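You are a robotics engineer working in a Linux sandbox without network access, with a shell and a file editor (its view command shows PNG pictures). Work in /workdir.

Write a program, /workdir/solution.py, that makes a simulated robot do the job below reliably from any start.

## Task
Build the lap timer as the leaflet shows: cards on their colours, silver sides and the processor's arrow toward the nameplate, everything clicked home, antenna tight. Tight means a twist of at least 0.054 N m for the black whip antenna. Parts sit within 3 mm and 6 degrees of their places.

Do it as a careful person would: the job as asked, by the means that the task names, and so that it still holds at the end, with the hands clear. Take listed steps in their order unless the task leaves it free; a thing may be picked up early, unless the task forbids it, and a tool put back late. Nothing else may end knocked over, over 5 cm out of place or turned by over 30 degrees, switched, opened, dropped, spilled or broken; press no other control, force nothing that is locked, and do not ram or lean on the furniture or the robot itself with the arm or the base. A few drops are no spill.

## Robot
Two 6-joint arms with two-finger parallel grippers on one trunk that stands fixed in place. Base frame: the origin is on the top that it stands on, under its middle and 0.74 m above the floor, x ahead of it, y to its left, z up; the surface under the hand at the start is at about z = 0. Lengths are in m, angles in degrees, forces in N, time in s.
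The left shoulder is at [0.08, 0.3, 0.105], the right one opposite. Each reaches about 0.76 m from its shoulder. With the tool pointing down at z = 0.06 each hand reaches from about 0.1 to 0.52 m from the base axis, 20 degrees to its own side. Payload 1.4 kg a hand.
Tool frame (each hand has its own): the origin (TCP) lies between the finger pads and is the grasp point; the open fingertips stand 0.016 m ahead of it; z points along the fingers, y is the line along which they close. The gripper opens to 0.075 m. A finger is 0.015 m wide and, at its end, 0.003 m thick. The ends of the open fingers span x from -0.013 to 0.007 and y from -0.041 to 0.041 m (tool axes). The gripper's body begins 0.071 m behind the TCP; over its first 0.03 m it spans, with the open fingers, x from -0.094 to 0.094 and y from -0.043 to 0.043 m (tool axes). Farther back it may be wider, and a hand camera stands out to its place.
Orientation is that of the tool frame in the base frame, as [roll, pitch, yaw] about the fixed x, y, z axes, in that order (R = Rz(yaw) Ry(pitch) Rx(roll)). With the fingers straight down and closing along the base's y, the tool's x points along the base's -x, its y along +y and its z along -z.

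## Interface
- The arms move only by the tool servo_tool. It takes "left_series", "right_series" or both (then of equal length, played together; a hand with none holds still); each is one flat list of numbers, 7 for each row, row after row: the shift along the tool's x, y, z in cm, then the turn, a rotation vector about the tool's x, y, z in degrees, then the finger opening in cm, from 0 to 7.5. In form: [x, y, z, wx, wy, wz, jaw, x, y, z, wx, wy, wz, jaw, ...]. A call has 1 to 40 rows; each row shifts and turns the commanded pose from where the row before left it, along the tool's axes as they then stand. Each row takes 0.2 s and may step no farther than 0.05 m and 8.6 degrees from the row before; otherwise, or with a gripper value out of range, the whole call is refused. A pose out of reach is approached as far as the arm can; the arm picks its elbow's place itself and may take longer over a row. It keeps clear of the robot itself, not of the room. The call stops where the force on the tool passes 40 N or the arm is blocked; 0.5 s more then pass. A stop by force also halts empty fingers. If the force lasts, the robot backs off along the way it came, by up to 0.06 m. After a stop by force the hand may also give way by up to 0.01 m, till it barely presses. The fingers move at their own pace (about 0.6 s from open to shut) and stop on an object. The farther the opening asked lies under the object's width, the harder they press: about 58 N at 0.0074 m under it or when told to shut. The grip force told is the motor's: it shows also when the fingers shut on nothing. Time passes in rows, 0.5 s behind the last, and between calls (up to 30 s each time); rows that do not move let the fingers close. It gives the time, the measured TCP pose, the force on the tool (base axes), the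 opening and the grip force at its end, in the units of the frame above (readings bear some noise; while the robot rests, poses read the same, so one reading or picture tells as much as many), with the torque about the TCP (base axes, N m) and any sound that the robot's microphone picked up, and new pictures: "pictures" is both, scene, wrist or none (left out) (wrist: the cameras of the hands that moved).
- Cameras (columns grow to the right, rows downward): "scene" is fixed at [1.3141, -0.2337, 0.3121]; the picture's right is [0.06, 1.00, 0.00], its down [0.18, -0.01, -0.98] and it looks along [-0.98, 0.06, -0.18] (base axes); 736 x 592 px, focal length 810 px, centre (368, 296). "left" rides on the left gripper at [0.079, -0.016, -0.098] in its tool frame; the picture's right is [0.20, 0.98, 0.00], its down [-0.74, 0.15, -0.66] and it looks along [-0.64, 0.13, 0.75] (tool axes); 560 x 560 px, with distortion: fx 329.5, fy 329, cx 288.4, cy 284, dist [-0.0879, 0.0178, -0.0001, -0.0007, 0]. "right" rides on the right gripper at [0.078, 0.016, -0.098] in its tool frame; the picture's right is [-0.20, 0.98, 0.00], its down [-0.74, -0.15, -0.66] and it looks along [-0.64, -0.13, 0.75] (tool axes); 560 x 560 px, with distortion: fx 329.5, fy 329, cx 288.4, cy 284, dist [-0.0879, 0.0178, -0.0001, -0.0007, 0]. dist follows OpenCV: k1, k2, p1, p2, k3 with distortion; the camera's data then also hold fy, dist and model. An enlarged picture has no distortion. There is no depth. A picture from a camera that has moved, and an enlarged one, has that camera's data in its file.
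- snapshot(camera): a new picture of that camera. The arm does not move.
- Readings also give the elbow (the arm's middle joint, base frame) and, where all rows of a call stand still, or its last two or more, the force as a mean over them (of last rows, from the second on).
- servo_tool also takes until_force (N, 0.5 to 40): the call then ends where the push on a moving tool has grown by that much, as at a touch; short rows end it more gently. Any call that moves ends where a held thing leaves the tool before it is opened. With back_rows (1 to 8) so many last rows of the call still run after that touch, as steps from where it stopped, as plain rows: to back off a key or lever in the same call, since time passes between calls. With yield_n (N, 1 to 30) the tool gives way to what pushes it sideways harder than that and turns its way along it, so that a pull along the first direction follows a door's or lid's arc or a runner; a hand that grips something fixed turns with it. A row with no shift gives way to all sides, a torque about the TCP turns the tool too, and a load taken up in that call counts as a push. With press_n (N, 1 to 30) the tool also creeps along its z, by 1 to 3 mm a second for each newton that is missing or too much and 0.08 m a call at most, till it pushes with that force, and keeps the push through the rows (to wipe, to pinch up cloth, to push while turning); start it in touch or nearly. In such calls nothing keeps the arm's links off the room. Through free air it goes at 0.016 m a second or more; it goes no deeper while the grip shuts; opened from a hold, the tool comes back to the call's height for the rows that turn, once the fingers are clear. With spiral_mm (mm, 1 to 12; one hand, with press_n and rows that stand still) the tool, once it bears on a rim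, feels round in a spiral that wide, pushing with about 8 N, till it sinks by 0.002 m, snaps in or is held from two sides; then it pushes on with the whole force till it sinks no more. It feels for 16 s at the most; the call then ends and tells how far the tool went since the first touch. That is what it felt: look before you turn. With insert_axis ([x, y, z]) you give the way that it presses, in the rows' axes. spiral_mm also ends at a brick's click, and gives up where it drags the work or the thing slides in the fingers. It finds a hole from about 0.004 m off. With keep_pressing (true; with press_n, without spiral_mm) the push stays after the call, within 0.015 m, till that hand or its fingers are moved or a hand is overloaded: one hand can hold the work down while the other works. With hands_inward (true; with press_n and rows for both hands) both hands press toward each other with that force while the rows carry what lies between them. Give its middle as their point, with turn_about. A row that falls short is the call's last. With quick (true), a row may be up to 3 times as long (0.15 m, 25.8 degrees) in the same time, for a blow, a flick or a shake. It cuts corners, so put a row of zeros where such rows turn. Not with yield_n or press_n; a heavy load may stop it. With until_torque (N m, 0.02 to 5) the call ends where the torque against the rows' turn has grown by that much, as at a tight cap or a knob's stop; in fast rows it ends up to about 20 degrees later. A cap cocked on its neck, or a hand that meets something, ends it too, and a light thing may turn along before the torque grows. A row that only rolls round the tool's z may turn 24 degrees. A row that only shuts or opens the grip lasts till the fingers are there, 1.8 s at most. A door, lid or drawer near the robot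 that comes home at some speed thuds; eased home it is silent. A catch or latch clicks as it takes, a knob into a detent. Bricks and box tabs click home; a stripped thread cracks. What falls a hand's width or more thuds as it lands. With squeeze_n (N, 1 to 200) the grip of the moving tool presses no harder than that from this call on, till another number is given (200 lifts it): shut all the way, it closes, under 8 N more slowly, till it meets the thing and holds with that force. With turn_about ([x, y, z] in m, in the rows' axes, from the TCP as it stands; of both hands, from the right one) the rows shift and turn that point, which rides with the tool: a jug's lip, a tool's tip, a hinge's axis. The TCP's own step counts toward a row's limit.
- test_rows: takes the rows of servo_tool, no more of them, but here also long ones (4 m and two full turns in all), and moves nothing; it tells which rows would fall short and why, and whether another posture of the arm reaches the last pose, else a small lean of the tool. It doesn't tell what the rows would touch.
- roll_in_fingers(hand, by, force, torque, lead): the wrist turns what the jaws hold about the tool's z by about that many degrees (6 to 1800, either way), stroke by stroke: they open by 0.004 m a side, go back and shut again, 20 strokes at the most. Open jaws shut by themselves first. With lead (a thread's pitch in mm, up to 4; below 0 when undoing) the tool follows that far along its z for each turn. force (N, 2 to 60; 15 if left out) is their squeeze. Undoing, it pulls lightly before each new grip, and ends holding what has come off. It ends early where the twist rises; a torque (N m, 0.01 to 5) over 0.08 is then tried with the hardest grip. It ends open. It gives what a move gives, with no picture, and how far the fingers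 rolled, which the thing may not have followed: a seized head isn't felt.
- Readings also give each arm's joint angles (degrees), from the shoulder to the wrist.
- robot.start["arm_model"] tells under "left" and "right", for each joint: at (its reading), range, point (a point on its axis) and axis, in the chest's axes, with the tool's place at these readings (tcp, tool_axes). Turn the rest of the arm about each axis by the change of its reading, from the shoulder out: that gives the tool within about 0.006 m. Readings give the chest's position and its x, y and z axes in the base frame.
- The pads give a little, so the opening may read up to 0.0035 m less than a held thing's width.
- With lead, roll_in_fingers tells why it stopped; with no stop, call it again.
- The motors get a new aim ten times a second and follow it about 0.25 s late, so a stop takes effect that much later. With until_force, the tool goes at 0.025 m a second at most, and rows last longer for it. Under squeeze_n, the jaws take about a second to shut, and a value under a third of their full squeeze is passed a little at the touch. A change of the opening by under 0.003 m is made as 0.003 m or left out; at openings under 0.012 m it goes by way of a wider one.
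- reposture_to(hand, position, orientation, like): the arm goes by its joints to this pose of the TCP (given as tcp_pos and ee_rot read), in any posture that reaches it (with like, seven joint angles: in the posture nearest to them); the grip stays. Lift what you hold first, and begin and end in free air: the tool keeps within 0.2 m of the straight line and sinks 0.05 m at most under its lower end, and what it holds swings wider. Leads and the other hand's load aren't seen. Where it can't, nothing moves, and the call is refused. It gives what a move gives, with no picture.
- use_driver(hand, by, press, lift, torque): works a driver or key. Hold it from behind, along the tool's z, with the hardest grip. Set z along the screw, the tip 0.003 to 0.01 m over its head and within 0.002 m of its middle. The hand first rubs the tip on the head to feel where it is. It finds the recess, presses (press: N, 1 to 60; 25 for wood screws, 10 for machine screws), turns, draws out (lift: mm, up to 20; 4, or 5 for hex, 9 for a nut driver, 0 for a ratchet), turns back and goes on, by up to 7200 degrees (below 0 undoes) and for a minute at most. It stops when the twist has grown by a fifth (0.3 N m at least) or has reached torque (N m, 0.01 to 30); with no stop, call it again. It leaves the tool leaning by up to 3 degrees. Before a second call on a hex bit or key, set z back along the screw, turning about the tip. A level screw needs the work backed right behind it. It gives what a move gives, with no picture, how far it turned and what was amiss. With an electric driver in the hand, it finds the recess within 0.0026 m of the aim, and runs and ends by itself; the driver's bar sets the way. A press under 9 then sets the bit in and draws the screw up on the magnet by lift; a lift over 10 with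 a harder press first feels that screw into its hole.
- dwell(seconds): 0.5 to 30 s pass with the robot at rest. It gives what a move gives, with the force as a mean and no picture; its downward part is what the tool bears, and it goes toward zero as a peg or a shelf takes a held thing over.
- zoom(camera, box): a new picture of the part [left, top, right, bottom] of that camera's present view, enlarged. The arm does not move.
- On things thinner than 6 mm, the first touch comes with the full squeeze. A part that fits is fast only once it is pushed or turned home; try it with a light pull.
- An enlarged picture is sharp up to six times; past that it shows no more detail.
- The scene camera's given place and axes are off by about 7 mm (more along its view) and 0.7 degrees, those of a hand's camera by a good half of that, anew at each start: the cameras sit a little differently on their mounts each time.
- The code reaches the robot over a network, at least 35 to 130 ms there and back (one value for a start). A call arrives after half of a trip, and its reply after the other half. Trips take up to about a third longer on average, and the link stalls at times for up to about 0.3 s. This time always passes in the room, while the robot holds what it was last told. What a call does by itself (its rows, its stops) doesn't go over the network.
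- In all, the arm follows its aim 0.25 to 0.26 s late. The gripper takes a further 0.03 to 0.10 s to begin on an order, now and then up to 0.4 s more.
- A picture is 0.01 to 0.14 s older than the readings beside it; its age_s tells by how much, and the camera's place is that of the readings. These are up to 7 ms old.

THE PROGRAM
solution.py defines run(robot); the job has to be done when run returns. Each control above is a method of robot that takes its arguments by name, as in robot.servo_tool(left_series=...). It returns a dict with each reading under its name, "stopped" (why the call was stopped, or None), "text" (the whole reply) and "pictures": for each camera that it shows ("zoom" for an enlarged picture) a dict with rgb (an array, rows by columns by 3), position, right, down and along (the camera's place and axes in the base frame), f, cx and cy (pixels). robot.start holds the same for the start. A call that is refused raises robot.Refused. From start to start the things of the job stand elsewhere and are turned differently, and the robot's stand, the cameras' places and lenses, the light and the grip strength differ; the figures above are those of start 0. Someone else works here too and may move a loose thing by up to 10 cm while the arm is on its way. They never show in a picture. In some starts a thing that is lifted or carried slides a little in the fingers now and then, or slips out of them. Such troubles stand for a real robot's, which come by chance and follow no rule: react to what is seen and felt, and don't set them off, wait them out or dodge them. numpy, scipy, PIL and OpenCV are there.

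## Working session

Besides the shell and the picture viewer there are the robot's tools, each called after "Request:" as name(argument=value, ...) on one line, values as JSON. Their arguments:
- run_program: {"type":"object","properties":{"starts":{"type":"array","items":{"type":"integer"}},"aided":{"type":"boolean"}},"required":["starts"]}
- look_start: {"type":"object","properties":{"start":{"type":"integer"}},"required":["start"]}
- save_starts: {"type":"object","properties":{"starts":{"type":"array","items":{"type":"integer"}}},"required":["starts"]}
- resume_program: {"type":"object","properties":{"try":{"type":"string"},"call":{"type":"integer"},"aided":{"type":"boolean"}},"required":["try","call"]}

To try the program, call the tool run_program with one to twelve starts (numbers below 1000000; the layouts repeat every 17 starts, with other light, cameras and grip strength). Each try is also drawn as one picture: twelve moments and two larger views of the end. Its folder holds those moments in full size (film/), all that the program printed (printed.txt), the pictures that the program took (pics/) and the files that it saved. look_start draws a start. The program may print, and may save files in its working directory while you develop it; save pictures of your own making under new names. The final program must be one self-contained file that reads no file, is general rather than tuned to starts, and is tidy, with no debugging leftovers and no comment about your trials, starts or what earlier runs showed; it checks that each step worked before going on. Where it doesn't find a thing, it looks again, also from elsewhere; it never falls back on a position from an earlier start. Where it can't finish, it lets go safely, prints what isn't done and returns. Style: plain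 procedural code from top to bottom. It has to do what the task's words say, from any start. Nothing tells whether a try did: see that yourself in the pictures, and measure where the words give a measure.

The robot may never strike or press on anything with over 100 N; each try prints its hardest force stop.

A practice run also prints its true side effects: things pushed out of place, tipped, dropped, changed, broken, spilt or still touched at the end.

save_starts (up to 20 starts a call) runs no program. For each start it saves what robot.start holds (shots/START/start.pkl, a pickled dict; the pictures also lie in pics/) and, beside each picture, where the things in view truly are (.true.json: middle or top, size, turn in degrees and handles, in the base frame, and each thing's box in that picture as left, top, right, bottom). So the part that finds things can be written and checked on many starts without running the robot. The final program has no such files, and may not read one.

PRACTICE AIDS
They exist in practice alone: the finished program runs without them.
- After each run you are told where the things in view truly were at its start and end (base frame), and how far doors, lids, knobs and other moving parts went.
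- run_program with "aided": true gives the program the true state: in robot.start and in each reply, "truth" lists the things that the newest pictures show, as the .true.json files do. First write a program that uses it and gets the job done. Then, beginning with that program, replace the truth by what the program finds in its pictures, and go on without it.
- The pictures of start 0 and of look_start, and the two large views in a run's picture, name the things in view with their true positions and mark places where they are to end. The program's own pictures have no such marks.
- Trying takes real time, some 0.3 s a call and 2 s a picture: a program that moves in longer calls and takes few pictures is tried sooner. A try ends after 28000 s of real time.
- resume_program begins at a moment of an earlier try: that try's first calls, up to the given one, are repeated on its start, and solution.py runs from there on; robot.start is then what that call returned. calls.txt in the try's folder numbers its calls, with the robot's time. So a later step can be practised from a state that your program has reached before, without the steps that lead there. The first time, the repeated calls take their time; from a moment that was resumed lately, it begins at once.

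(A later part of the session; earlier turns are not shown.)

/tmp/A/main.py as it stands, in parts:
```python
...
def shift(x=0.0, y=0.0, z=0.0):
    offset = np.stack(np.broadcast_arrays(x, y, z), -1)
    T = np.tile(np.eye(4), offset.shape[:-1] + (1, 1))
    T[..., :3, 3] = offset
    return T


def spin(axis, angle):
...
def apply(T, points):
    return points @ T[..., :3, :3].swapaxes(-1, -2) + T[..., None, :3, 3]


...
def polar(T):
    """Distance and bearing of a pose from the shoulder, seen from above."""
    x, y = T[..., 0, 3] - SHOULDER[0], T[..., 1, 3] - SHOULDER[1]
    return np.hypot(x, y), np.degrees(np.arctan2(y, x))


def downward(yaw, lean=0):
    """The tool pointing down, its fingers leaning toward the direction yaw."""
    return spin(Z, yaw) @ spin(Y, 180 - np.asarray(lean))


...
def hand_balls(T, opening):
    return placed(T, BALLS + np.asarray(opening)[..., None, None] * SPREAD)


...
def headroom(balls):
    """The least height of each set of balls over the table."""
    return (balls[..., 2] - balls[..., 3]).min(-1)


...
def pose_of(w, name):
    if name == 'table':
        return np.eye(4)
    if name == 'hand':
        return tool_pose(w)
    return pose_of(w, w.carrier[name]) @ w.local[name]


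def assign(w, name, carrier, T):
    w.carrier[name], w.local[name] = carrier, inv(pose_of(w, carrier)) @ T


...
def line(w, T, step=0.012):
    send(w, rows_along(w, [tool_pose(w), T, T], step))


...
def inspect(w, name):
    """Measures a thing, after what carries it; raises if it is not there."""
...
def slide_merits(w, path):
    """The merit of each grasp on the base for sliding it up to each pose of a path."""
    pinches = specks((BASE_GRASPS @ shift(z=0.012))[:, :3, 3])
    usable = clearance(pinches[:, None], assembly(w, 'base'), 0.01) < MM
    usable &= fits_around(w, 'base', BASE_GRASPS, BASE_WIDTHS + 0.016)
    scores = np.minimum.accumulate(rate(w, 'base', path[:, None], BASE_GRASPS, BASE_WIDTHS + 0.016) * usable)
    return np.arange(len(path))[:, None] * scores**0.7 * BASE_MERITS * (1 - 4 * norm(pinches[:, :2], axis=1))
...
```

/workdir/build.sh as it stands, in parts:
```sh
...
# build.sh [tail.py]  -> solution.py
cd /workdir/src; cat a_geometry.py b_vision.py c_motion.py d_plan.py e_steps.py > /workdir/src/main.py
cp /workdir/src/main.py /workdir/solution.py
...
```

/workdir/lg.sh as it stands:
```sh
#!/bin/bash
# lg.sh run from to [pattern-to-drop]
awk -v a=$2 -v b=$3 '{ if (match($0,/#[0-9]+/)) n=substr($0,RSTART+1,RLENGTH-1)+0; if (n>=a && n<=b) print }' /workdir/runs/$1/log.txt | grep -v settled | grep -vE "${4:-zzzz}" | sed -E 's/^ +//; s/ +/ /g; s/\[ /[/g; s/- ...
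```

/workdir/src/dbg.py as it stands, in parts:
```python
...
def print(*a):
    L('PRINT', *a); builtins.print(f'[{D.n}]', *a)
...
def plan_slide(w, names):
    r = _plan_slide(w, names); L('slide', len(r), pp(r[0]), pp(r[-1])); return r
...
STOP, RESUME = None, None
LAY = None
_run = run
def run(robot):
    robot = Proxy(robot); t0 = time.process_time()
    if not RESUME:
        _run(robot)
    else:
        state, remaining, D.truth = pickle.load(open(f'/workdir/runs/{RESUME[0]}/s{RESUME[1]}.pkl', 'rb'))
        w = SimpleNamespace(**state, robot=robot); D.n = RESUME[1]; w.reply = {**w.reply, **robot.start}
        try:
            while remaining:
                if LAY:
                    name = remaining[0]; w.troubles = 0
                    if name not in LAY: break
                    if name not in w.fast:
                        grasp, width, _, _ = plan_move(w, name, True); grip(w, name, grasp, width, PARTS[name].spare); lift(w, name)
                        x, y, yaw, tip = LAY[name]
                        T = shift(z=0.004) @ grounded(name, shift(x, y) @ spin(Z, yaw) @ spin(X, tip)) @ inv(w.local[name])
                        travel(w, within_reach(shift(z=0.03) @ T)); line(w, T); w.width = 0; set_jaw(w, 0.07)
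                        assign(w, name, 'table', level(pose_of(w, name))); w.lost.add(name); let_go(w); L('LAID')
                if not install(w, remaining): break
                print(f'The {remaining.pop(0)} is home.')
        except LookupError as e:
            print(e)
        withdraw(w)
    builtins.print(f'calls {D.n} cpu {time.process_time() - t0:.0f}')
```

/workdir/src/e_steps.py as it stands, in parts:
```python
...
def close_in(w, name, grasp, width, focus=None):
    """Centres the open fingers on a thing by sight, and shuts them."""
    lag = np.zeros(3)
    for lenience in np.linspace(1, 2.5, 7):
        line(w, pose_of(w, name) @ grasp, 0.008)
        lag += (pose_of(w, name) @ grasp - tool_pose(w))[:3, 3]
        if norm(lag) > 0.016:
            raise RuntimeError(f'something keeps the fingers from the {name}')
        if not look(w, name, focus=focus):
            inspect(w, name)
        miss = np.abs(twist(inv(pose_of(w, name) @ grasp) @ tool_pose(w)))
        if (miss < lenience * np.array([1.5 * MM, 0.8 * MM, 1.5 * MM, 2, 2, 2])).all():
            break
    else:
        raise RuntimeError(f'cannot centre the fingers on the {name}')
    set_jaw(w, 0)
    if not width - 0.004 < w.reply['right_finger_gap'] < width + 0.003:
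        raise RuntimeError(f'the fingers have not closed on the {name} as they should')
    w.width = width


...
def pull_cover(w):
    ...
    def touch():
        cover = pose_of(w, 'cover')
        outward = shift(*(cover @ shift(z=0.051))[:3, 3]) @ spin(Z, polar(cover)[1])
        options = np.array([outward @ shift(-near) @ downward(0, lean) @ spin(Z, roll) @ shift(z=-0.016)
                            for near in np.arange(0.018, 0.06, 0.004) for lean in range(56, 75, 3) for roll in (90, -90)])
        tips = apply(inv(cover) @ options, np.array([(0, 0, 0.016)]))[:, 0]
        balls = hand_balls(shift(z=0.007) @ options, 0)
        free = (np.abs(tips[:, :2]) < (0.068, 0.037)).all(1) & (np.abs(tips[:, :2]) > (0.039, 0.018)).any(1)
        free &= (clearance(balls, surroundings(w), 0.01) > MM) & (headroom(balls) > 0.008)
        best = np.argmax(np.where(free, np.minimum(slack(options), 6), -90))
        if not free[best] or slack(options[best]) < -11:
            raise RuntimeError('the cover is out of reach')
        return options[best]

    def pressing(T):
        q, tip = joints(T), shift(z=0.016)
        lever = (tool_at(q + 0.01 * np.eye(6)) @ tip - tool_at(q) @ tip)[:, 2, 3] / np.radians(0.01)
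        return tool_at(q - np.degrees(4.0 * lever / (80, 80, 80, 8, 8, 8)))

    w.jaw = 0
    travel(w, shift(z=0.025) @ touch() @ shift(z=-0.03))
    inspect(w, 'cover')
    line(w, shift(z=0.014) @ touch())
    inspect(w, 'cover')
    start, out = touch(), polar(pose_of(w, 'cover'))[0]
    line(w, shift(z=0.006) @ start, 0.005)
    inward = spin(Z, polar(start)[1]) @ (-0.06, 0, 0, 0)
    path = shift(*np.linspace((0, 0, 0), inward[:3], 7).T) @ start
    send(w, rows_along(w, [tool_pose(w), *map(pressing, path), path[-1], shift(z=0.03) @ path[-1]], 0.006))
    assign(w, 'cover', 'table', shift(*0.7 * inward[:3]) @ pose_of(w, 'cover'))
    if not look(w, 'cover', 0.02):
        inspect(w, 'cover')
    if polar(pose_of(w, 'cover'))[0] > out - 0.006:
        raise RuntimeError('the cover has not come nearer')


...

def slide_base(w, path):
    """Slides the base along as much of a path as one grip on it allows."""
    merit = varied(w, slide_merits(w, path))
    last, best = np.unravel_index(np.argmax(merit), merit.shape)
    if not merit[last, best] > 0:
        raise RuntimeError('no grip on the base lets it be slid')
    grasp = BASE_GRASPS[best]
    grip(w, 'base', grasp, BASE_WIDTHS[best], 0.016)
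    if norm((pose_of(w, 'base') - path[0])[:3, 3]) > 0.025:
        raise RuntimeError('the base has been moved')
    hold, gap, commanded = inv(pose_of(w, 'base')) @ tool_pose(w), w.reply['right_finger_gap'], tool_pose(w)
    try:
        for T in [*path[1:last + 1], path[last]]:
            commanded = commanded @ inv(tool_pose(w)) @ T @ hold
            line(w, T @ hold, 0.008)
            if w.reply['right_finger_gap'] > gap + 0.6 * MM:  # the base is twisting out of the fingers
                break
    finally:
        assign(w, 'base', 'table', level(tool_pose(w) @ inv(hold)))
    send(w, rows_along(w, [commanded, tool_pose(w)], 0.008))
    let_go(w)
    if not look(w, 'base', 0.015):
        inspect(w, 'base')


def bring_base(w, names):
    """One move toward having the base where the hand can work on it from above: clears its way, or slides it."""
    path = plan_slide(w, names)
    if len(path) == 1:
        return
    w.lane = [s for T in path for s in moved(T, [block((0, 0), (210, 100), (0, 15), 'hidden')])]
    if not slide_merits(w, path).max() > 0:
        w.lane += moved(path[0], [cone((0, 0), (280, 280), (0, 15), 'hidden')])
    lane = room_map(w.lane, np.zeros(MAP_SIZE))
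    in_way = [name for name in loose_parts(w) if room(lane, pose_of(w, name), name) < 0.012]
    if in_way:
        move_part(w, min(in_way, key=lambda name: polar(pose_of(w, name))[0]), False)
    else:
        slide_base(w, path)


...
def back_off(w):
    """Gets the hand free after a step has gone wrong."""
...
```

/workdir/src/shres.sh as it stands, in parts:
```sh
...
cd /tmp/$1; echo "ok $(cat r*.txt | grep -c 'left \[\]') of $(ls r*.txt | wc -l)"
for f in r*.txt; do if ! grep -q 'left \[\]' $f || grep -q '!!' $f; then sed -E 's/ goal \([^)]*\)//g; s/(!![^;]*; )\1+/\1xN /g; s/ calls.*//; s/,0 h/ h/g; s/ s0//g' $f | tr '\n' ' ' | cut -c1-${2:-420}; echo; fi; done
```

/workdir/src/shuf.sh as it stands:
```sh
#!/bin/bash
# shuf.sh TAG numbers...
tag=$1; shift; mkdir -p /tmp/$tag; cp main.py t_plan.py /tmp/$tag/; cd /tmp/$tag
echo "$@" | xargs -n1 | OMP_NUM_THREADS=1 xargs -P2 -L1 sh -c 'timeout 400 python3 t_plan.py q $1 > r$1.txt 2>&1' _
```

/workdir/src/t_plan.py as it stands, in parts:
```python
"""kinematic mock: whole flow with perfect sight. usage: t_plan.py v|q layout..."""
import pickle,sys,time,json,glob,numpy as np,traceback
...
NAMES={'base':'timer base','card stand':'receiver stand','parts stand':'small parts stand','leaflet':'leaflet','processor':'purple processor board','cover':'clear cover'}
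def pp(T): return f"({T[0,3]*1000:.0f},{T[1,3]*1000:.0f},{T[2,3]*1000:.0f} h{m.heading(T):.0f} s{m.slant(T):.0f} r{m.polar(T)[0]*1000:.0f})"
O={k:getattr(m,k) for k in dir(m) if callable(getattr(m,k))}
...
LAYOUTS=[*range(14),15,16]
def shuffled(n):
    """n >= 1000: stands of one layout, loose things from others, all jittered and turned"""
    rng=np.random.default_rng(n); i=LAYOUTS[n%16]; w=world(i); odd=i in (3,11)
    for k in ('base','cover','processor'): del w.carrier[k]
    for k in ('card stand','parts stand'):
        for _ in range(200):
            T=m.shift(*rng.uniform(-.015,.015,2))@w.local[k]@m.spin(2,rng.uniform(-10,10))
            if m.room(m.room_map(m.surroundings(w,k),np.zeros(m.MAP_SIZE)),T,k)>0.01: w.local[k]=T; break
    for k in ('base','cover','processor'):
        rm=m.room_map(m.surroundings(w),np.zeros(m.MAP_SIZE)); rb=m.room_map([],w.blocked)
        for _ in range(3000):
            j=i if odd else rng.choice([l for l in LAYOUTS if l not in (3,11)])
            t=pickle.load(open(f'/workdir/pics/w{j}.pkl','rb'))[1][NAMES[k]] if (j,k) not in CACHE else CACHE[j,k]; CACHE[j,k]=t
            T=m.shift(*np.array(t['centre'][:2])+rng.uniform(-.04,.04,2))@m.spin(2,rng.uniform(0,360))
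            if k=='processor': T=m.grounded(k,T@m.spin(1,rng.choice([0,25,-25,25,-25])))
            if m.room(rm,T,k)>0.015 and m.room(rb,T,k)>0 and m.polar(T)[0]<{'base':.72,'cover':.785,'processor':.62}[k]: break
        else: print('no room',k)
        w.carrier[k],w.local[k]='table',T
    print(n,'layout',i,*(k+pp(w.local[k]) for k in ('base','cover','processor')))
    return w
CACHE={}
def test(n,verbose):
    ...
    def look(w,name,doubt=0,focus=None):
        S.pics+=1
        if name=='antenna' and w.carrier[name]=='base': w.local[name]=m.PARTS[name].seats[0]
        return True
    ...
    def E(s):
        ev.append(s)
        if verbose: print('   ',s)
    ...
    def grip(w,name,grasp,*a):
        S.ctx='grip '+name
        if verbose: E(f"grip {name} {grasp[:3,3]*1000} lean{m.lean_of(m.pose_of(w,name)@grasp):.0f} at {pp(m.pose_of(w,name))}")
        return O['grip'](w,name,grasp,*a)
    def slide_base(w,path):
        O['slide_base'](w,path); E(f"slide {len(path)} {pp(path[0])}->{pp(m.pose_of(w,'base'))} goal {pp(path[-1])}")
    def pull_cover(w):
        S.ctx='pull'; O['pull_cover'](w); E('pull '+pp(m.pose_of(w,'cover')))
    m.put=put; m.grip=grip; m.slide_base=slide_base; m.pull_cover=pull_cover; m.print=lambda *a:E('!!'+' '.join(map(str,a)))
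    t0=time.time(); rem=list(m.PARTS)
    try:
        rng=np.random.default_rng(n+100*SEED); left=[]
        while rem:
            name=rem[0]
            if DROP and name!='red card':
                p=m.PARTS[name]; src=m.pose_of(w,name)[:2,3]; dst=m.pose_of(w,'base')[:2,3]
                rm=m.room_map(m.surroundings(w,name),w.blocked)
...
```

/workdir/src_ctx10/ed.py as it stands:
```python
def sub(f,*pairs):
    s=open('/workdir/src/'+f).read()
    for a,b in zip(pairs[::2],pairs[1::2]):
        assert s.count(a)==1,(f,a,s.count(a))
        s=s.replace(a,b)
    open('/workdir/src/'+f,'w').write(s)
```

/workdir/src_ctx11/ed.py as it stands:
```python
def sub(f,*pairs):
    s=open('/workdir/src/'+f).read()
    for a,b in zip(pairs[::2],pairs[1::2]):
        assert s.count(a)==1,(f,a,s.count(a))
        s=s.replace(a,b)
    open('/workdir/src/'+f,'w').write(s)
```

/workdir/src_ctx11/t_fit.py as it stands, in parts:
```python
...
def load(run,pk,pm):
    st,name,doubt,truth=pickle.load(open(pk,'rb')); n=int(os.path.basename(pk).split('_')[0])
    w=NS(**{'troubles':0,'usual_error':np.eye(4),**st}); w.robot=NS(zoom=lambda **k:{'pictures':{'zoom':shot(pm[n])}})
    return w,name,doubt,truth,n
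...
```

```bash
cd /workdir/src; cp -r /workdir/src /workdir/src_ctx12a; PYTHONPATH=. python3 - <<'EOF'
from ed import sub
sub('e_steps.py', '''def pull_cover(w):
    """Draws the cover nearer with the shut fingertips on its top, where it is too far off for a grip."""
    def touch():
        cover = pose_of(w, 'cover')
        outward = shift(*(cover @ shift(z=0.051))[:3, 3]) @ spin(Z, polar(cover)[1])
        options = np.array([outward @ shift(-near) @ downward(0, lean) @ spin(Z, roll) @ shift(z=-0.016)
                            for near in np.arange(0.018, 0.06, 0.004) for lean in range(56, 75, 3) for roll in (90, -90)])
        tips = apply(inv(cover) @ options, np.array([(0, 0, 0.016)]))[:, 0]
''', '''def pull(w, name, face, force, least_lean):
    """Draws a thing that is too far off for a grip nearer, with the shut fingertips pressed on a flat face on top."""
    def touch():
        top = pose_of(w, name) @ face
        outward = shift(*top[:3, 3]) @ spin(Z, polar(top)[1])
        options = np.array([outward @ shift(-near) @ downward(0, lean) @ spin(Z, roll) @ shift(z=-0.016)
                            for near in np.arange(0.018, 0.06, 0.004) for lean in range(least_lean, 75, 3)
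                            for roll in (90, -90)])
        tips = apply(inv(top) @ options, np.array([(0, 0, 0.016)]))[:, 0]
''',
"raise RuntimeError('the cover is out of reach')", "raise RuntimeError(f'the {name} is out of reach')",
"np.degrees(4.0 * lever", "np.degrees(force * lever",
'''    inspect(w, 'cover')
    line(w, shift(z=0.014) @ touch())
    inspect(w, 'cover')
    start, out = touch(), polar(pose_of(w, 'cover'))[0]
''', '''    inspect(w, name)
    line(w, shift(z=0.014) @ touch())
    inspect(w, name)
    start, out = touch(), polar(pose_of(w, name))[0]
''',
'''    assign(w, 'cover', 'table', shift(*0.7 * inward[:3]) @ pose_of(w, 'cover'))
    if not look(w, 'cover', 0.02):
        inspect(w, 'cover')
    if polar(pose_of(w, 'cover'))[0] > out - 0.006:
        raise RuntimeError('the cover has not come nearer')
''', '''    assign(w, name, 'table', shift(*0.7 * inward[:3]) @ pose_of(w, name))
    if not look(w, name, 0.02):
        inspect(w, name)
    if polar(pose_of(w, name))[0] > out - 0.006:
        raise RuntimeError(f'the {name} has not come nearer')
''',
"            pull_cover(w)\n", "            pull(w, name, shift(z=0.051), 4, 56)\n",
'''    """One move toward having the base where the hand can work on it from above: clears its way, or slides it."""
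    path = plan_slide(w, names)
    if len(path) == 1:
        return
''', '''    """One move toward having the base where the hand can work on it from above: clears its way, pulls or slides it."""
    path = plan_slide(w, names)[:9 if w.troubles > 2 else None]
    if len(path) == 1:
        return
    merit = slide_merits(w, path).max()
''',
"    if not slide_merits(w, path).max() > 0:\n", "    if not merit > 0:\n",
'''False)
    else:
        slide_base(w, path)
''', '''False)
    elif merit < 0.5 and polar(path[0])[0] > 0.6:
        pull(w, 'base', shift(-0.023, 0, 0.023), 8, 44)
    else:
        slide_base(w, path)
''')
sub('dbg.py', "'pull_cover'", "'pull'")
sub('t_plan.py', """    def pull_cover(w):
        S.ctx='pull'; O['pull_cover'](w); E('pull '+pp(m.pose_of(w,'cover')))""", """    def pull(w,name,*a):
        S.ctx='pull'; O['pull'](w,name,*a); E('pull '+name[0]+pp(m.pose_of(w,name)))""", "m.pull_cover=pull_cover", "m.pull=pull",
"O['slide_base'](w,path); E(f\"slide {len(path)}", "mm=m.slide_merits(w,path).max(); O['slide_base'](w,path); E(f\"slide m{mm:.1f} {len(path)}",
"            t=pickle.load(open(f'/workdir/pics/w{j}.pkl','rb'))[1][NAMES[k]] if (j,k) not in CACHE else CACHE[j,k]; CACHE[j,k]=t\n",
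"""            kk=k
            if n>=2000 and not odd and k!='processor': kk={'base':'cover','cover':'base'}[k]; j=rng.choice([l for l in LAYOUTS if l not in (3,11,7,8)])
            t=pickle.load(open(f'/workdir/pics/w{j}.pkl','rb'))[1][NAMES[kk]] if (j,kk) not in CACHE else CACHE[j,kk]; CACHE[j,kk]=t
""", "{'base':.72,", "{'base':.72 if n<2000 else .785,")
EOF
cd ..; ./build.sh dbg.py; cd src; ./shuf.sh B 7 1006 1009 1090 1146 2000 2001 2002 2004 2005 2006 2007 2008 2009 2010 2012 2013 2014 2015; cd /tmp/B; for f in r*.txt; do sed -E 's/ goal \([^)]*\)//g; s/(!![^;]*; )\1+/\1xN /g; s/ calls.*//; s/,0 h/ h/g; s/ s0//g; s/processor\([^)]*\)//; s/put [a-z ]* lean[^;]* base;?//g' $f | tr '\n' ' ' | cut -c1-520; echo; done
```

```text
1730 /workdir/solution.py
1006 layout 15 base(734,-71 h176 r711) cover(527,-207 h-10 r476)  1006 left [] 33s     !!red card: no way to move the cover; xN slide m1.4 9 (734,-71 h176 r711)->(614,-71 h176 r599); put cover lean-23/23 w13 table(403,-306 h-4 r343); slide m5.4 9 (614,-71 h176 r599)->(554,-211 h161 r501); slide m5.7 9 (554,-211 h161 r501)->(574,-291 h116 r514); put cover lean0/0 w13 table(314,-334 h-94 r256); slide m3.3 9 (574,-291 h116 r514)->(454,-311 h86 r394);  

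1009 layout 1 base(727,-74 h-86 r704) cover(516,-139 h133 r484)  1009 left [] 39s     !!red card: no way to move the cover; put cover lean-23/23 w13 table(253,-89 h-179 r286); pull b(688,-89 h-86 r662); slide m2.0 26 (688,-89 h-86 r662)->(568,-109 h-86 r543); slide m4.3 20 (568,-109 h-86 r543)->(488,-189 h19 r442); slide m7.0 9 (488,-189 h19 r442)->(348,-289 h34 r288);  

1090 layout 2 base(728,-71 h-113 r706) cover(485,-202 h-49 r436)  1090 left [] 27s     !!red card: no way to move the cover; xN put cover lean-7/7 w13 table(388,-167 h-67 r354); put processor lean-15/15 w36 table(282,-308 h76 r222); pull b(689,-86 h-113 r664); slide m3.1 9 (689,-86 h-113 r664)->(569,-206 h-113 r517); put cover lean-30/30 w13 table(541,-19 h4 r557); slide m6.2 9 (569,-206 h-113 r517)->(489,-206 h-173 r439); slide m7.2 9 (489,-206 h-173 r439)->(429,-186 h112 r386);  

1146 layout 10 base(744,-80 h146 r718) cover(497,-179 h-75 r453)  1146 left [] 26s     put cover lean-7/7 w55 table(186,-59 h36 r272); pull b(703,-92 h146 r676); pull b(663,-104 h146 r634); slide m5.2 17 (663,-104 h146 r634)->(403,-244 h101 r348);  

2000 layout 0 base(729,-82 h42 r704) cover(545,-29 h108 r556)  2000 left [] 10s     slide m10.6 20 (729,-82 h42 r704)->(349,-282 h42 r290); put processor lean-15/15 w36 table(514,-361 h103 r459);  

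2001 layout 1 base(786,-91 h-144 r755) cover(514,-249 h-175 r457)  2001 left [] 29s     !!red card: no way to move the cover; put cover lean-15/15 w13 table(269,-309 h-96 r209); slide m2.3 32 (786,-91 h-144 r755)->(586,-91 h-144 r566); slide m10.8 22 (586,-91 h-144 r566)->(446,-251 h96 r389);  

2002 layout 2 base(775,-84 h39 r747) cover(501,-108 h164 r481)  2002 left ['red card'] 11s     !!red card: the base is out of reach; xN !!red card: the base is out of reach 

2004 layout 4 base(772,-7 h164 r770) cover(521,-201 h105 r471)  2004 left [] 35s     put cover lean-15/15 w55 table(172,-83 h160 r244); pull b(733,-22 h164 r728); pull b(694,-38 h164 r686); pull b(654,-53 h164 r644); slide m4.9 31 (654,-53 h164 r644)->(554,-213 h134 r502); slide m7.8 20 (554,-213 h134 r502)->(334,-313 h14 r275); put processor lean-45/45 w36 table(530,-181 h153 r485) 

2005 layout 5 base(756,-90 h-121 r727) cover(513,-167 h-18 r472)  2005 left [] 40s     put cover lean-15/15 w13 table(409,-17 h74 r449); pull b(716,-103 h-121 r685); slide m4.2 21 (716,-103 h-121 r685)->(436,-283 h-106 r377);      

2006 layout 6 base(671,-129 h-48 r634) cover(415,-85 h-35 r415)  2006 left [] 10s     slide m7.0 25 (671,-129 h-48 r634)->(351,-269 h-3 r292);   

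2007 layout 7 base(727,-84 h81 r701) cover(513,-35 h-72 r525)  2007 left [] 62s     put processor lean-22/22 w36 table(214,84 h-17 r414); !!red card: no way to move the cover; xN put cover lean-22/22 w55 table(363,-338 h0 r306); slide m2.1 9 (727,-84 h81 r701)->(567,-104 h81 r544); slide m3.3 9 (567,-104 h81 r544)->(547,-244 h96 r490); put cover lean8/8 w13 table(311,-320 h-79 r251); put cover lean-30/30 w13 table(549,-42 h-8 r552); slide m6.4 9 (547,-244 h96 r490)->(447,-284 h51 r387); slide m5.4 7 (447,-284 h51 r

2008 layout 8 base(730,-148 h-148 r687) cover(491,19 h148 r536)  2008 left [] 14s     slide m9.8 21 (730,-148 h-148 r687)->(430,-288 h-103 r370);     

2009 layout 9 base(743,-80 h39 r717) cover(431,-103 h-61 r420)  2009 left [] 10s     slide m9.5 28 (743,-80 h39 r717)->(423,-280 h9 r363); slide m8.1 10 (423,-280 h9 r363)->(343,-260 h-66 r285);  

2010 layout 10 base(687,-156 h98 r644) cover(517,-146 h-173 r483)  2010 left [] 21s     put cover lean-15/15 w13 table(174,-63 h-159 r263); slide m3.0 23 (687,-156 h98 r644)->(487,-176 h83 r445); slide m9.7 12 (487,-176 h83 r445)->(347,-256 h53 r291); put processor lean-7/7 w30 table(523,-281 h175 r463) 

2012 layout 12 base(735,-82 h-118 r709) cover(542,-192 h55 r494)  2012 left [] 21s     put cover lean-23/23 w55 table(198,-3 h171 r328); pull b(695,-96 h-118 r667); slide m8.3 19 (695,-96 h-118 r667)->(395,-236 h-103 r341);  put processor lean-30/30 w36 table(389,-9 h-39 r439);  

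2013 layout 13 base(768,-6 h-159 r767) cover(500,37 h-39 r554)  2013 left [] 24s     put cover lean-30/30 w55 table(360,-85 h11 r369); pull b(730,-22 h-159 r725); pull b(691,-38 h-159 r683); put cover lean-0/0 w13 table(240,-94 h-1 r273); slide m1.6 23 (691,-38 h-159 r683)->(631,-98 h-159 r605); slide m10.0 20 (631,-98 h-159 r605)->(411,-298 h-174 r351);     put processor lean-38/38 w36 table(432,-46 h101 r450) 

2014 layout 15 base(716,-99 h-35 r686) cover(582,-219 h43 r529)  2014 left [] 17s     !!red card: no way to move the cover; xN put cover lean-37/37 w13 table(347,-324 h-1 r288); slide m1.8 9 (716,-99 h-35 r686)->(556,-139 h-35 r522); slide m6.5 9 (556,-139 h-35 r522)->(556,-199 h40 r506); put cover lean8/8 w13 table(311,-298 h96 r251); slide m6.8 9 (556,-199 h40 r506)->(476,-279 h100 r417);   

2015 layout 16 base(724,-130 h-18 r686) cover(454,-102 h-90 r441)  2015 left [] 14s     put cover lean-8/8 w13 table(235,98 h-3 r435); slide m5.7 23 (724,-130 h-18 r686)->(544,-150 h-18 r507); slide m11.0 14 (544,-150 h-18 r507)->(344,-310 h27 r284); put processor lean-45/45 w36 table(511,-159 h134 r472) 

7 left [] 8s     put cover lean-7/7 w13 table(222,142 h-79 r471); slide m5.6 22 (745,-85 h45 r718)->(365,-325 h45 r306);  
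```

```bash
cd /workdir/src; PYTHONPATH=. python3 - <<'EOF'
from ed import sub
sub('e_steps.py', "balls = hand_balls(shift(z=0.007) @ options, 0)", "balls = hand_balls(shift(z=0.011) @ options, 0)", "(headroom(balls) > 0.008)", "(headroom(balls) > 0.012)")
sub('dbg.py', "        try:\n            while remaining:\n", "        try:\n            if HOOK: HOOK(w)\n            while remaining:\n", "LAY = None", """LAY = None
def HOOK(w):
    for _ in range(3):
        try: pull(w, 'base', shift(-0.023, 0, 0.023), 8, 44)
        except RuntimeError as e: print(e); back_off(w)
        print(pp(pose_of(w, 'base')), polar(pose_of(w, 'base')))
    raise LookupError('debug stop')""")
EOF
grep -E "^>(bring|move)|^ *>slide_base|^ *slide " ../runs/041_start109/log.txt | head -8
```

```text
>bring_base  @48
    slide 32 (762,-94,0 h44 s0) (402,-314,0 h89 s0)
>bring_base  @74
    slide 32 (762,-94,0 h44 s0) (402,-314,0 h89 s0)
  >slide_base  
>bring_base  @113
    slide 9 (504,-218,0 h89 s0) (404,-318,0 h89 s0)
  >slide_base  
```

```bash
cd /workdir/src; sed -i "s/^STOP, RESUME = .*/STOP, RESUME = None, ('041_start109', 74)/" dbg.py; cd ..; ./build.sh dbg.py
```

```text
1737 /workdir/solution.py
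```

Request:
resume_program(try="041_start109", call=74, aided=true)

```text
start 109: the program ran to its end; ended at 157 s after 39 calls; force stops 0; side effects: none; picture: runs/042_start109/film.png
truly, at the start (base frame, m): timer base middle [0.745, -0.085, 0.015], turned 45.0 degrees; red receiver card middle [0.271, -0.148, 0.025], turned -14.0 degrees; blue receiver card middle [0.368, -0.172, 0.025], turned -14.0 degrees; green receiver card middle [0.319, -0.16, 0.025], turned -14.0 degrees; yellow receiver card middle [0.222, -0.136, 0.025], turned -14.0 degrees; purple processor board middle [0.114, 0.076, 0.01], turned 76.0 degrees; clear cover middle [0.496, -0.211, 0.035], turned -129.0 degrees; orange log stick middle [0.295, -0.025, 0.03], turned 12.0 degrees; black whip antenna middle [0.233, -0.039, 0.059], turned 102.0 degrees; leaflet middle [0.507, 0.192, 0.133], turned 9.0 degrees; receiver stand middle [0.295, -0.154, 0.007], turned -14.0 degrees; small parts stand middle [0.3, -0.024, 0.009], turned 12.0 degrees
truly, at the end (base frame, m): timer base middle [0.737, -0.087, 0.015], turned 45.0 degrees; red receiver card middle [0.271, -0.148, 0.025], turned -14.0 degrees; blue receiver card middle [0.368, -0.172, 0.025], turned -14.0 degrees; green receiver card middle [0.319, -0.16, 0.025], turned -14.0 degrees; yellow receiver card middle [0.222, -0.136, 0.025], turned -14.0 degrees; purple processor board middle [0.114, 0.076, 0.01], turned 76.0 degrees; clear cover middle [0.254, -0.284, 0.035], turned 98.0 degrees; orange log stick middle [0.295, -0.025, 0.03], turned 12.0 degrees; black whip antenna middle [0.233, -0.039, 0.059], turned 102.0 degrees; leaflet middle [0.507, 0.192, 0.133], turned 9.0 degrees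; receiver stand middle [0.295, -0.154, 0.007], turned -14.0 degrees; small parts stand middle [0.3, -0.024, 0.009], turned 12.0 degrees
[84] the base has not come nearer
[87] (761,-101,0 h44 s0) (np.float64(0.7287866275842195), np.float64(15.853688933363992))
[96] the base has not come nearer
[99] (757,-101,0 h44 s0) (np.float64(0.7250294913656367), np.float64(15.941937461317142))
[108] the base has not come nearer
[111] (754,-103,0 h43 s0) (np.float64(0.7213483143120738), np.float64(15.85489335106612))
[111] debug stop
calls 113 cpu 5
```

```bash
cd /workdir; r=$(ls runs | tail -1); echo $r; ./lg.sh $r 75 120 '>travel|>back' | cut -c1-175 | head -48
```

```text
042_start109
#75 t86 2r [-3.7 -0.7 -18.1 -5.9 -0.3 1.2] j0 -> (252,-274,138 h94 s165) g0.0 F[0.5 -0.1 0.3] Mz0.03 sl13 
#76 t89 12r [98.6 338.1 221.9 -38 20.7 -4.8] j0 -> (658,-121,77 h107 s133) g0.0 F[-9.6 -2.6 -1 ] Mz0.01 sl30 
#77 t90 2r [3.9 -0.7 2.4 0.2 0.5 -0.3] j0 -> (658,-116,77 h108 s133) g0.0 F[-3 -0.4 -0.4] Mz-0.03 sl30 
#78 look base d5 dr1.00 q 0.18 0.72 OK [-0.4 -6.4 24 -0.1 -0.5 0 ] | err [18.8 -11.1 -0.1] yaw -0.9 tilt 0.0/0
#79 t92 4r [-7.3 6.1 23.3 -0.3 -0.4 0.3] j0 -> (680,-115,65 h107 s132) g0.0 F[-4.6 -1.5 -0.8] Mz-0.02 sl30 
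#80 look base d5 dr0.25 q 0.68 0.69 OK [-1.4 -2.5 0.5 0.1 0 -0.2] | err [19.5 -13.6 -0.1] yaw -1.1 tilt 0.0/0
#81 t94 3r [-4.6 -5.2 4.5 0.1 -0.4 0.4] j0 -> (681,-117,59 h107 s132) g0.0 F[-10.7 -2.1 0.4] Mz-0.02 sl30 
#82 t102 40r [-1.2 -78.1 -22.6 4.1 -0.2 0.2] j0 -> (622,-132,45 h107 s133) g0.0 F[6.9 1.8 0.6] Mz0.05 sl30 
#83 t105 9r [2.8 44.3 -24.7 -4.2 0.4 0.1] j0 -> (624,-133,72 h107 s133) g0.0 F[2 -0.1 -1.3] Mz-0.01 sl30 
#84 look base d20 dr0.57 q 0.15 0.50 0.53 0.63 0.64 0.55 0.64 OK [33.7 -20 -0.6 0 0 -0.2] | err [19.1 -14.9 -0.1] yaw -1.3 tilt 0.0/0
PRINT the base has not come nearer
>let_go 
#85 t107 1r [0 0 0 0 0 0] j14 -> (624,-133,72 h107 s133) g14.1 F[-0.2 0.1 -1.2] Mz-0.03 sl30 
#86 t108 4r [1.1 1.2 -17.9 0 0 0 ] j14 -> (614,-135,89 h107 s133) g14.1 F[0.5 0.1 -2.7] Mz0.03 sl30 
#87 t109 3r [1.4 9.6 -20.1 0 0 0 ] j14 -> (606,-138,109 h107 s133) g14.1 F[2 0.1 -1.4] Mz-0.02 sl30 
PRINT (761,-101,0 h44 s0) (np.float64(0.7287866275842195), np.float64(15.853688933363992))
>pull 
#88 t111 4r [-3.9 28.8 47.7 -0.3 0.2 -0.1] j0 -> (658,-126,103 h107 s132) g0.0 F[-7.2 -1.8 -1.3] Mz-0.03 sl30 
#89 t112 2r [0.2 -2.7 4.9 0.3 -0.1 -0.1] j0 -> (659,-125,98 h107 s132) g0.0 F[-2.5 -1 -0.6] Mz-0.02 sl30 
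#90 look base d5 dr0.59 q 0.77 OK [1.1 2.7 0 0 0 0.2] | err [18.4 -13.2 -0.1] yaw -1.2 tilt 0.0/0
#91 t114 5r [-0.6 -11.2 35.9 -0.2 0.1 -0.2] j0 -> (674,-118,64 h107 s133) g0.0 F[-3.2 -0.8 -0.1] Mz0.03 sl30 
#92 look base d5 dr0.30 q 0.69 0.69 OK [0.4 0.6 0.3 0 0.1 -0.1] | err [18.3 -12.5 -0.1] yaw -1.3 tilt 0.0/0
#93 t115 3r [-0.9 -2.9 6.2 -0.5 0 -0.1] j0 -> (679,-118,60 h107 s132) g0.0 F[-2.8 -0.5 -0.4] Mz-0.04 sl30 
#94 t124 40r [0.7 -79.8 -23.3 4.7 -0.3 0 ] j0 -> (620,-134,44 h107 s134) g0.0 F[-0.2 0 -0.1] Mz0.00 sl30 
#95 t126 9r [2.8 44.3 -24.6 -4.2 0.4 0 ] j0 -> (621,-133,72 h107 s133) g0.0 F[-0.2 -0.8 -1.7] Mz-0.06 sl30 
#96 look base d20 dr0.60 q 0.16 0.48 0.57 0.54 0.63 0.54 0.63 OK [34.1 -20.2 -0.2 0 -0.1 -0.1] | err [17.1 -13.9 -0.1] yaw -1.4 tilt 0.0/0
PRINT the base has not come nearer
>let_go 
#97 t128 1r [0 0 0 0 0 0] j14 -> (621,-133,74 h107 s133) g14.1 F[0.2 0 -1.1] Mz0.01 sl30 
#98 t129 4r [1.1 1.2 -17.9 0 0 0 ] j14 -> (612,-135,89 h107 s133) g14.1 F[1 0.8 0 ] Mz-0.06 sl30 
#99 t131 3r [1.4 9.6 -20.1 0 0 0 ] j14 -> (603,-137,110 h107 s133) g14.1 F[1 0.4 0.2] Mz-0.07 sl30 
PRINT (757,-101,0 h44 s0) (np.float64(0.7250294913656367), np.float64(15.941937461317142))
>pull 
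#100 t132 4r [-3.7 28.5 48.6 -0.4 0.1 0.3] j0 -> (654,-125,105 h107 s132) g0.0 F[2.6 0.8 0 ] Mz0.07 sl30 
#101 t133 2r [-0.6 -3.7 6.1 0.7 -0.2 -0.1] j0 -> (656,-125,96 h107 s133) g0.0 F[-3.8 0 -0.1] Mz0.03 sl30 
#102 look base d5 dr0.63 q 0.77 OK [-0.5 0.4 0 -0.1 0 -0.1] | err [16.7 -13.8 -0.1] yaw -1.5 tilt 0.0/0
#103 t135 4r [-2.2 -9.2 34.6 -0.4 -0.2 -0.3] j0 -> (673,-120,65 h107 s133) g0.0 F[-4.2 -0.5 0.7] Mz0.02 sl30 
#104 look base d5 dr0.29 q 0.69 0.69 OK [0.7 0.7 0.2 0.1 0 0 ] | err [16.8 -13 -0.1] yaw -1.5 tilt 0.0/0
#105 t136 3r [0.8 -3.9 6.3 -0.3 -0.1 -0.2] j0 -> (677,-119,60 h107 s132) g0.0 F[-8.8 -3 -0.3] Mz-0.01 sl30 
#106 t145 40r [1.2 -80.5 -22.8 4.5 0 0.1] j0 -> (618,-134,44 h107 s133) g0.0 F[1.9 1 2.2] Mz-0.04 sl30 
#107 t147 9r [2.7 44.3 -24.6 -4.2 0.4 0 ] j0 -> (618,-133,72 h107 s133) g0.0 F[1.6 0.8 -4.2] Mz-0.07 sl30 
#108 look base d20 dr0.58 q 0.15 0.49 0.53 0.54 0.63 0.52 0.63 OK [33.9 -20.7 0.2 0.1 0 -0.2] | err [16.9 -15.9 -0.1] yaw -1.6 tilt 0.0/0
PRINT the base has not come nearer
>let_go 
#109 t149 1r [0 0 0 0 0 0] j14 -> (618,-132,71 h107 s133) g14.1 F[-0.3 0.7 -1 ] Mz-0.01 sl30 
#110 t151 4r [1.1 1.2 -17.9 0 0 0 ] j14 -> (608,-134,90 h107 s132) g14.1 F[8.8 1.2 -0.8] Mz-0.02 sl30 
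#111 t152 3r [1.4 9.6 -20 0 0 0 ] j14 -> (599,-136,107 h107 s133) g14.1 F[-1.8 -0.2 -0.8] Mz0.03 sl30 
PRINT (754,-103,0 h43 s0) (np.float64(0.7213483143120738), np.float64(15.85489335106612))
```

```bash
cd /workdir/src; PYTHONPATH=. python3 - <<'EOF'
from ed import sub
sub('dbg.py', "    for _ in range(3):\n        try: pull(w, 'base', shift(-0.023, 0, 0.023), 8, 44)", "    for force in (14, 20):\n        try: pull(w, 'base', shift(-0.023, 0, 0.023), force, 44)")
EOF
cd ..; ./build.sh dbg.py
```

```text
1737 /workdir/solution.py
```

Request:
resume_program(try="041_start109", call=74, aided=true)

```text
start 109: the program ran to its end; ended at 133 s after 25 calls; force stops 0; side effects: none; picture: runs/043_start109/film.png
truly, at the start (base frame, m): timer base middle [0.745, -0.085, 0.015], turned 45.0 degrees; red receiver card middle [0.271, -0.148, 0.025], turned -14.0 degrees; blue receiver card middle [0.368, -0.172, 0.025], turned -14.0 degrees; green receiver card middle [0.319, -0.16, 0.025], turned -14.0 degrees; yellow receiver card middle [0.222, -0.136, 0.025], turned -14.0 degrees; purple processor board middle [0.114, 0.076, 0.01], turned 76.0 degrees; clear cover middle [0.496, -0.211, 0.035], turned -129.0 degrees; orange log stick middle [0.295, -0.025, 0.03], turned 12.0 degrees; black whip antenna middle [0.233, -0.039, 0.059], turned 102.0 degrees; leaflet middle [0.507, 0.192, 0.133], turned 9.0 degrees; receiver stand middle [0.295, -0.154, 0.007], turned -14.0 degrees; small parts stand middle [0.3, -0.024, 0.009], turned 12.0 degrees
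truly, at the end (base frame, m): timer base middle [0.739, -0.087, 0.015], turned 45.0 degrees; red receiver card middle [0.271, -0.148, 0.025], turned -14.0 degrees; blue receiver card middle [0.368, -0.172, 0.025], turned -14.0 degrees; green receiver card middle [0.319, -0.16, 0.025], turned -14.0 degrees; yellow receiver card middle [0.222, -0.136, 0.025], turned -14.0 degrees; purple processor board middle [0.114, 0.076, 0.01], turned 76.0 degrees; clear cover middle [0.254, -0.284, 0.035], turned 98.0 degrees; orange log stick middle [0.295, -0.025, 0.03], turned 12.0 degrees; black whip antenna middle [0.233, -0.039, 0.059], turned 102.0 degrees; leaflet middle [0.507, 0.192, 0.133], turned 9.0 degrees; receiver stand middle [0.295, -0.154, 0.007], turned -14.0 degrees; small parts stand middle [0.3, -0.024, 0.009], turned 12.0 degrees
[82] stopped in row 40 (right hand): the arm was blocked (hand on something outside); the commanded pose is now the measured one
[85] (765,-99,0 h44 s0) (np.float64(0.732724433403047), np.float64(15.937987100470764))
[93] stopped in row 40 (right hand): the arm was blocked (hand on something outside); the commanded pose is now the measured one
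[96] (762,-99,0 h44 s0) (np.float64(0.7299651413118693), np.float64(16.005405231473063))
[96] debug stop
calls 99 cpu 2
```

```bash
cd /workdir; r=$(ls runs | tail -1); echo $r; ./lg.sh $r 81 120 '>travel|>back|look' | grep -E " (40|[1-9][0-9])r |PRINT" | cut -c1-175 | head -20
```

```text
043_start109
#82 t103 40r [-4.2 -200.7 28.9 27.8 -2 -0.6] j0 -> (630,-133,50 h106 s133) g0.0 F[-2.6 0.5 1.2] Mz0.03 sl30 stopped in row 40 (right hand): the arm was blocked (hand on someth
PRINT stopped in row 40 (right hand): the arm was blocked (hand on something outside); the commanded pose is now the measured one
PRINT (765,-99,0 h44 s0) (np.float64(0.732724433403047), np.float64(15.937987100470764))
#93 t122 40r [-3.4 -209.8 81.3 41 -2.3 -1.7] j0 -> (672,-119,67 h107 s132) g0.0 F[-8.3 -2 0.1] Mz0.03 sl30 stopped in row 40 (right hand): the arm was blocked (hand on somethi
PRINT stopped in row 40 (right hand): the arm was blocked (hand on something outside); the commanded pose is now the measured one
PRINT (762,-99,0 h44 s0) (np.float64(0.7299651413118693), np.float64(16.005405231473063))
PRINT debug stop
#98 t132 15r [7 -302.4 -297.3 34.6 5 -55.4] j14 -> (243,-371,202 h154 s162) g14.1 F[-1 3.9 -3.2] Mz-0.12 sl9 
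```

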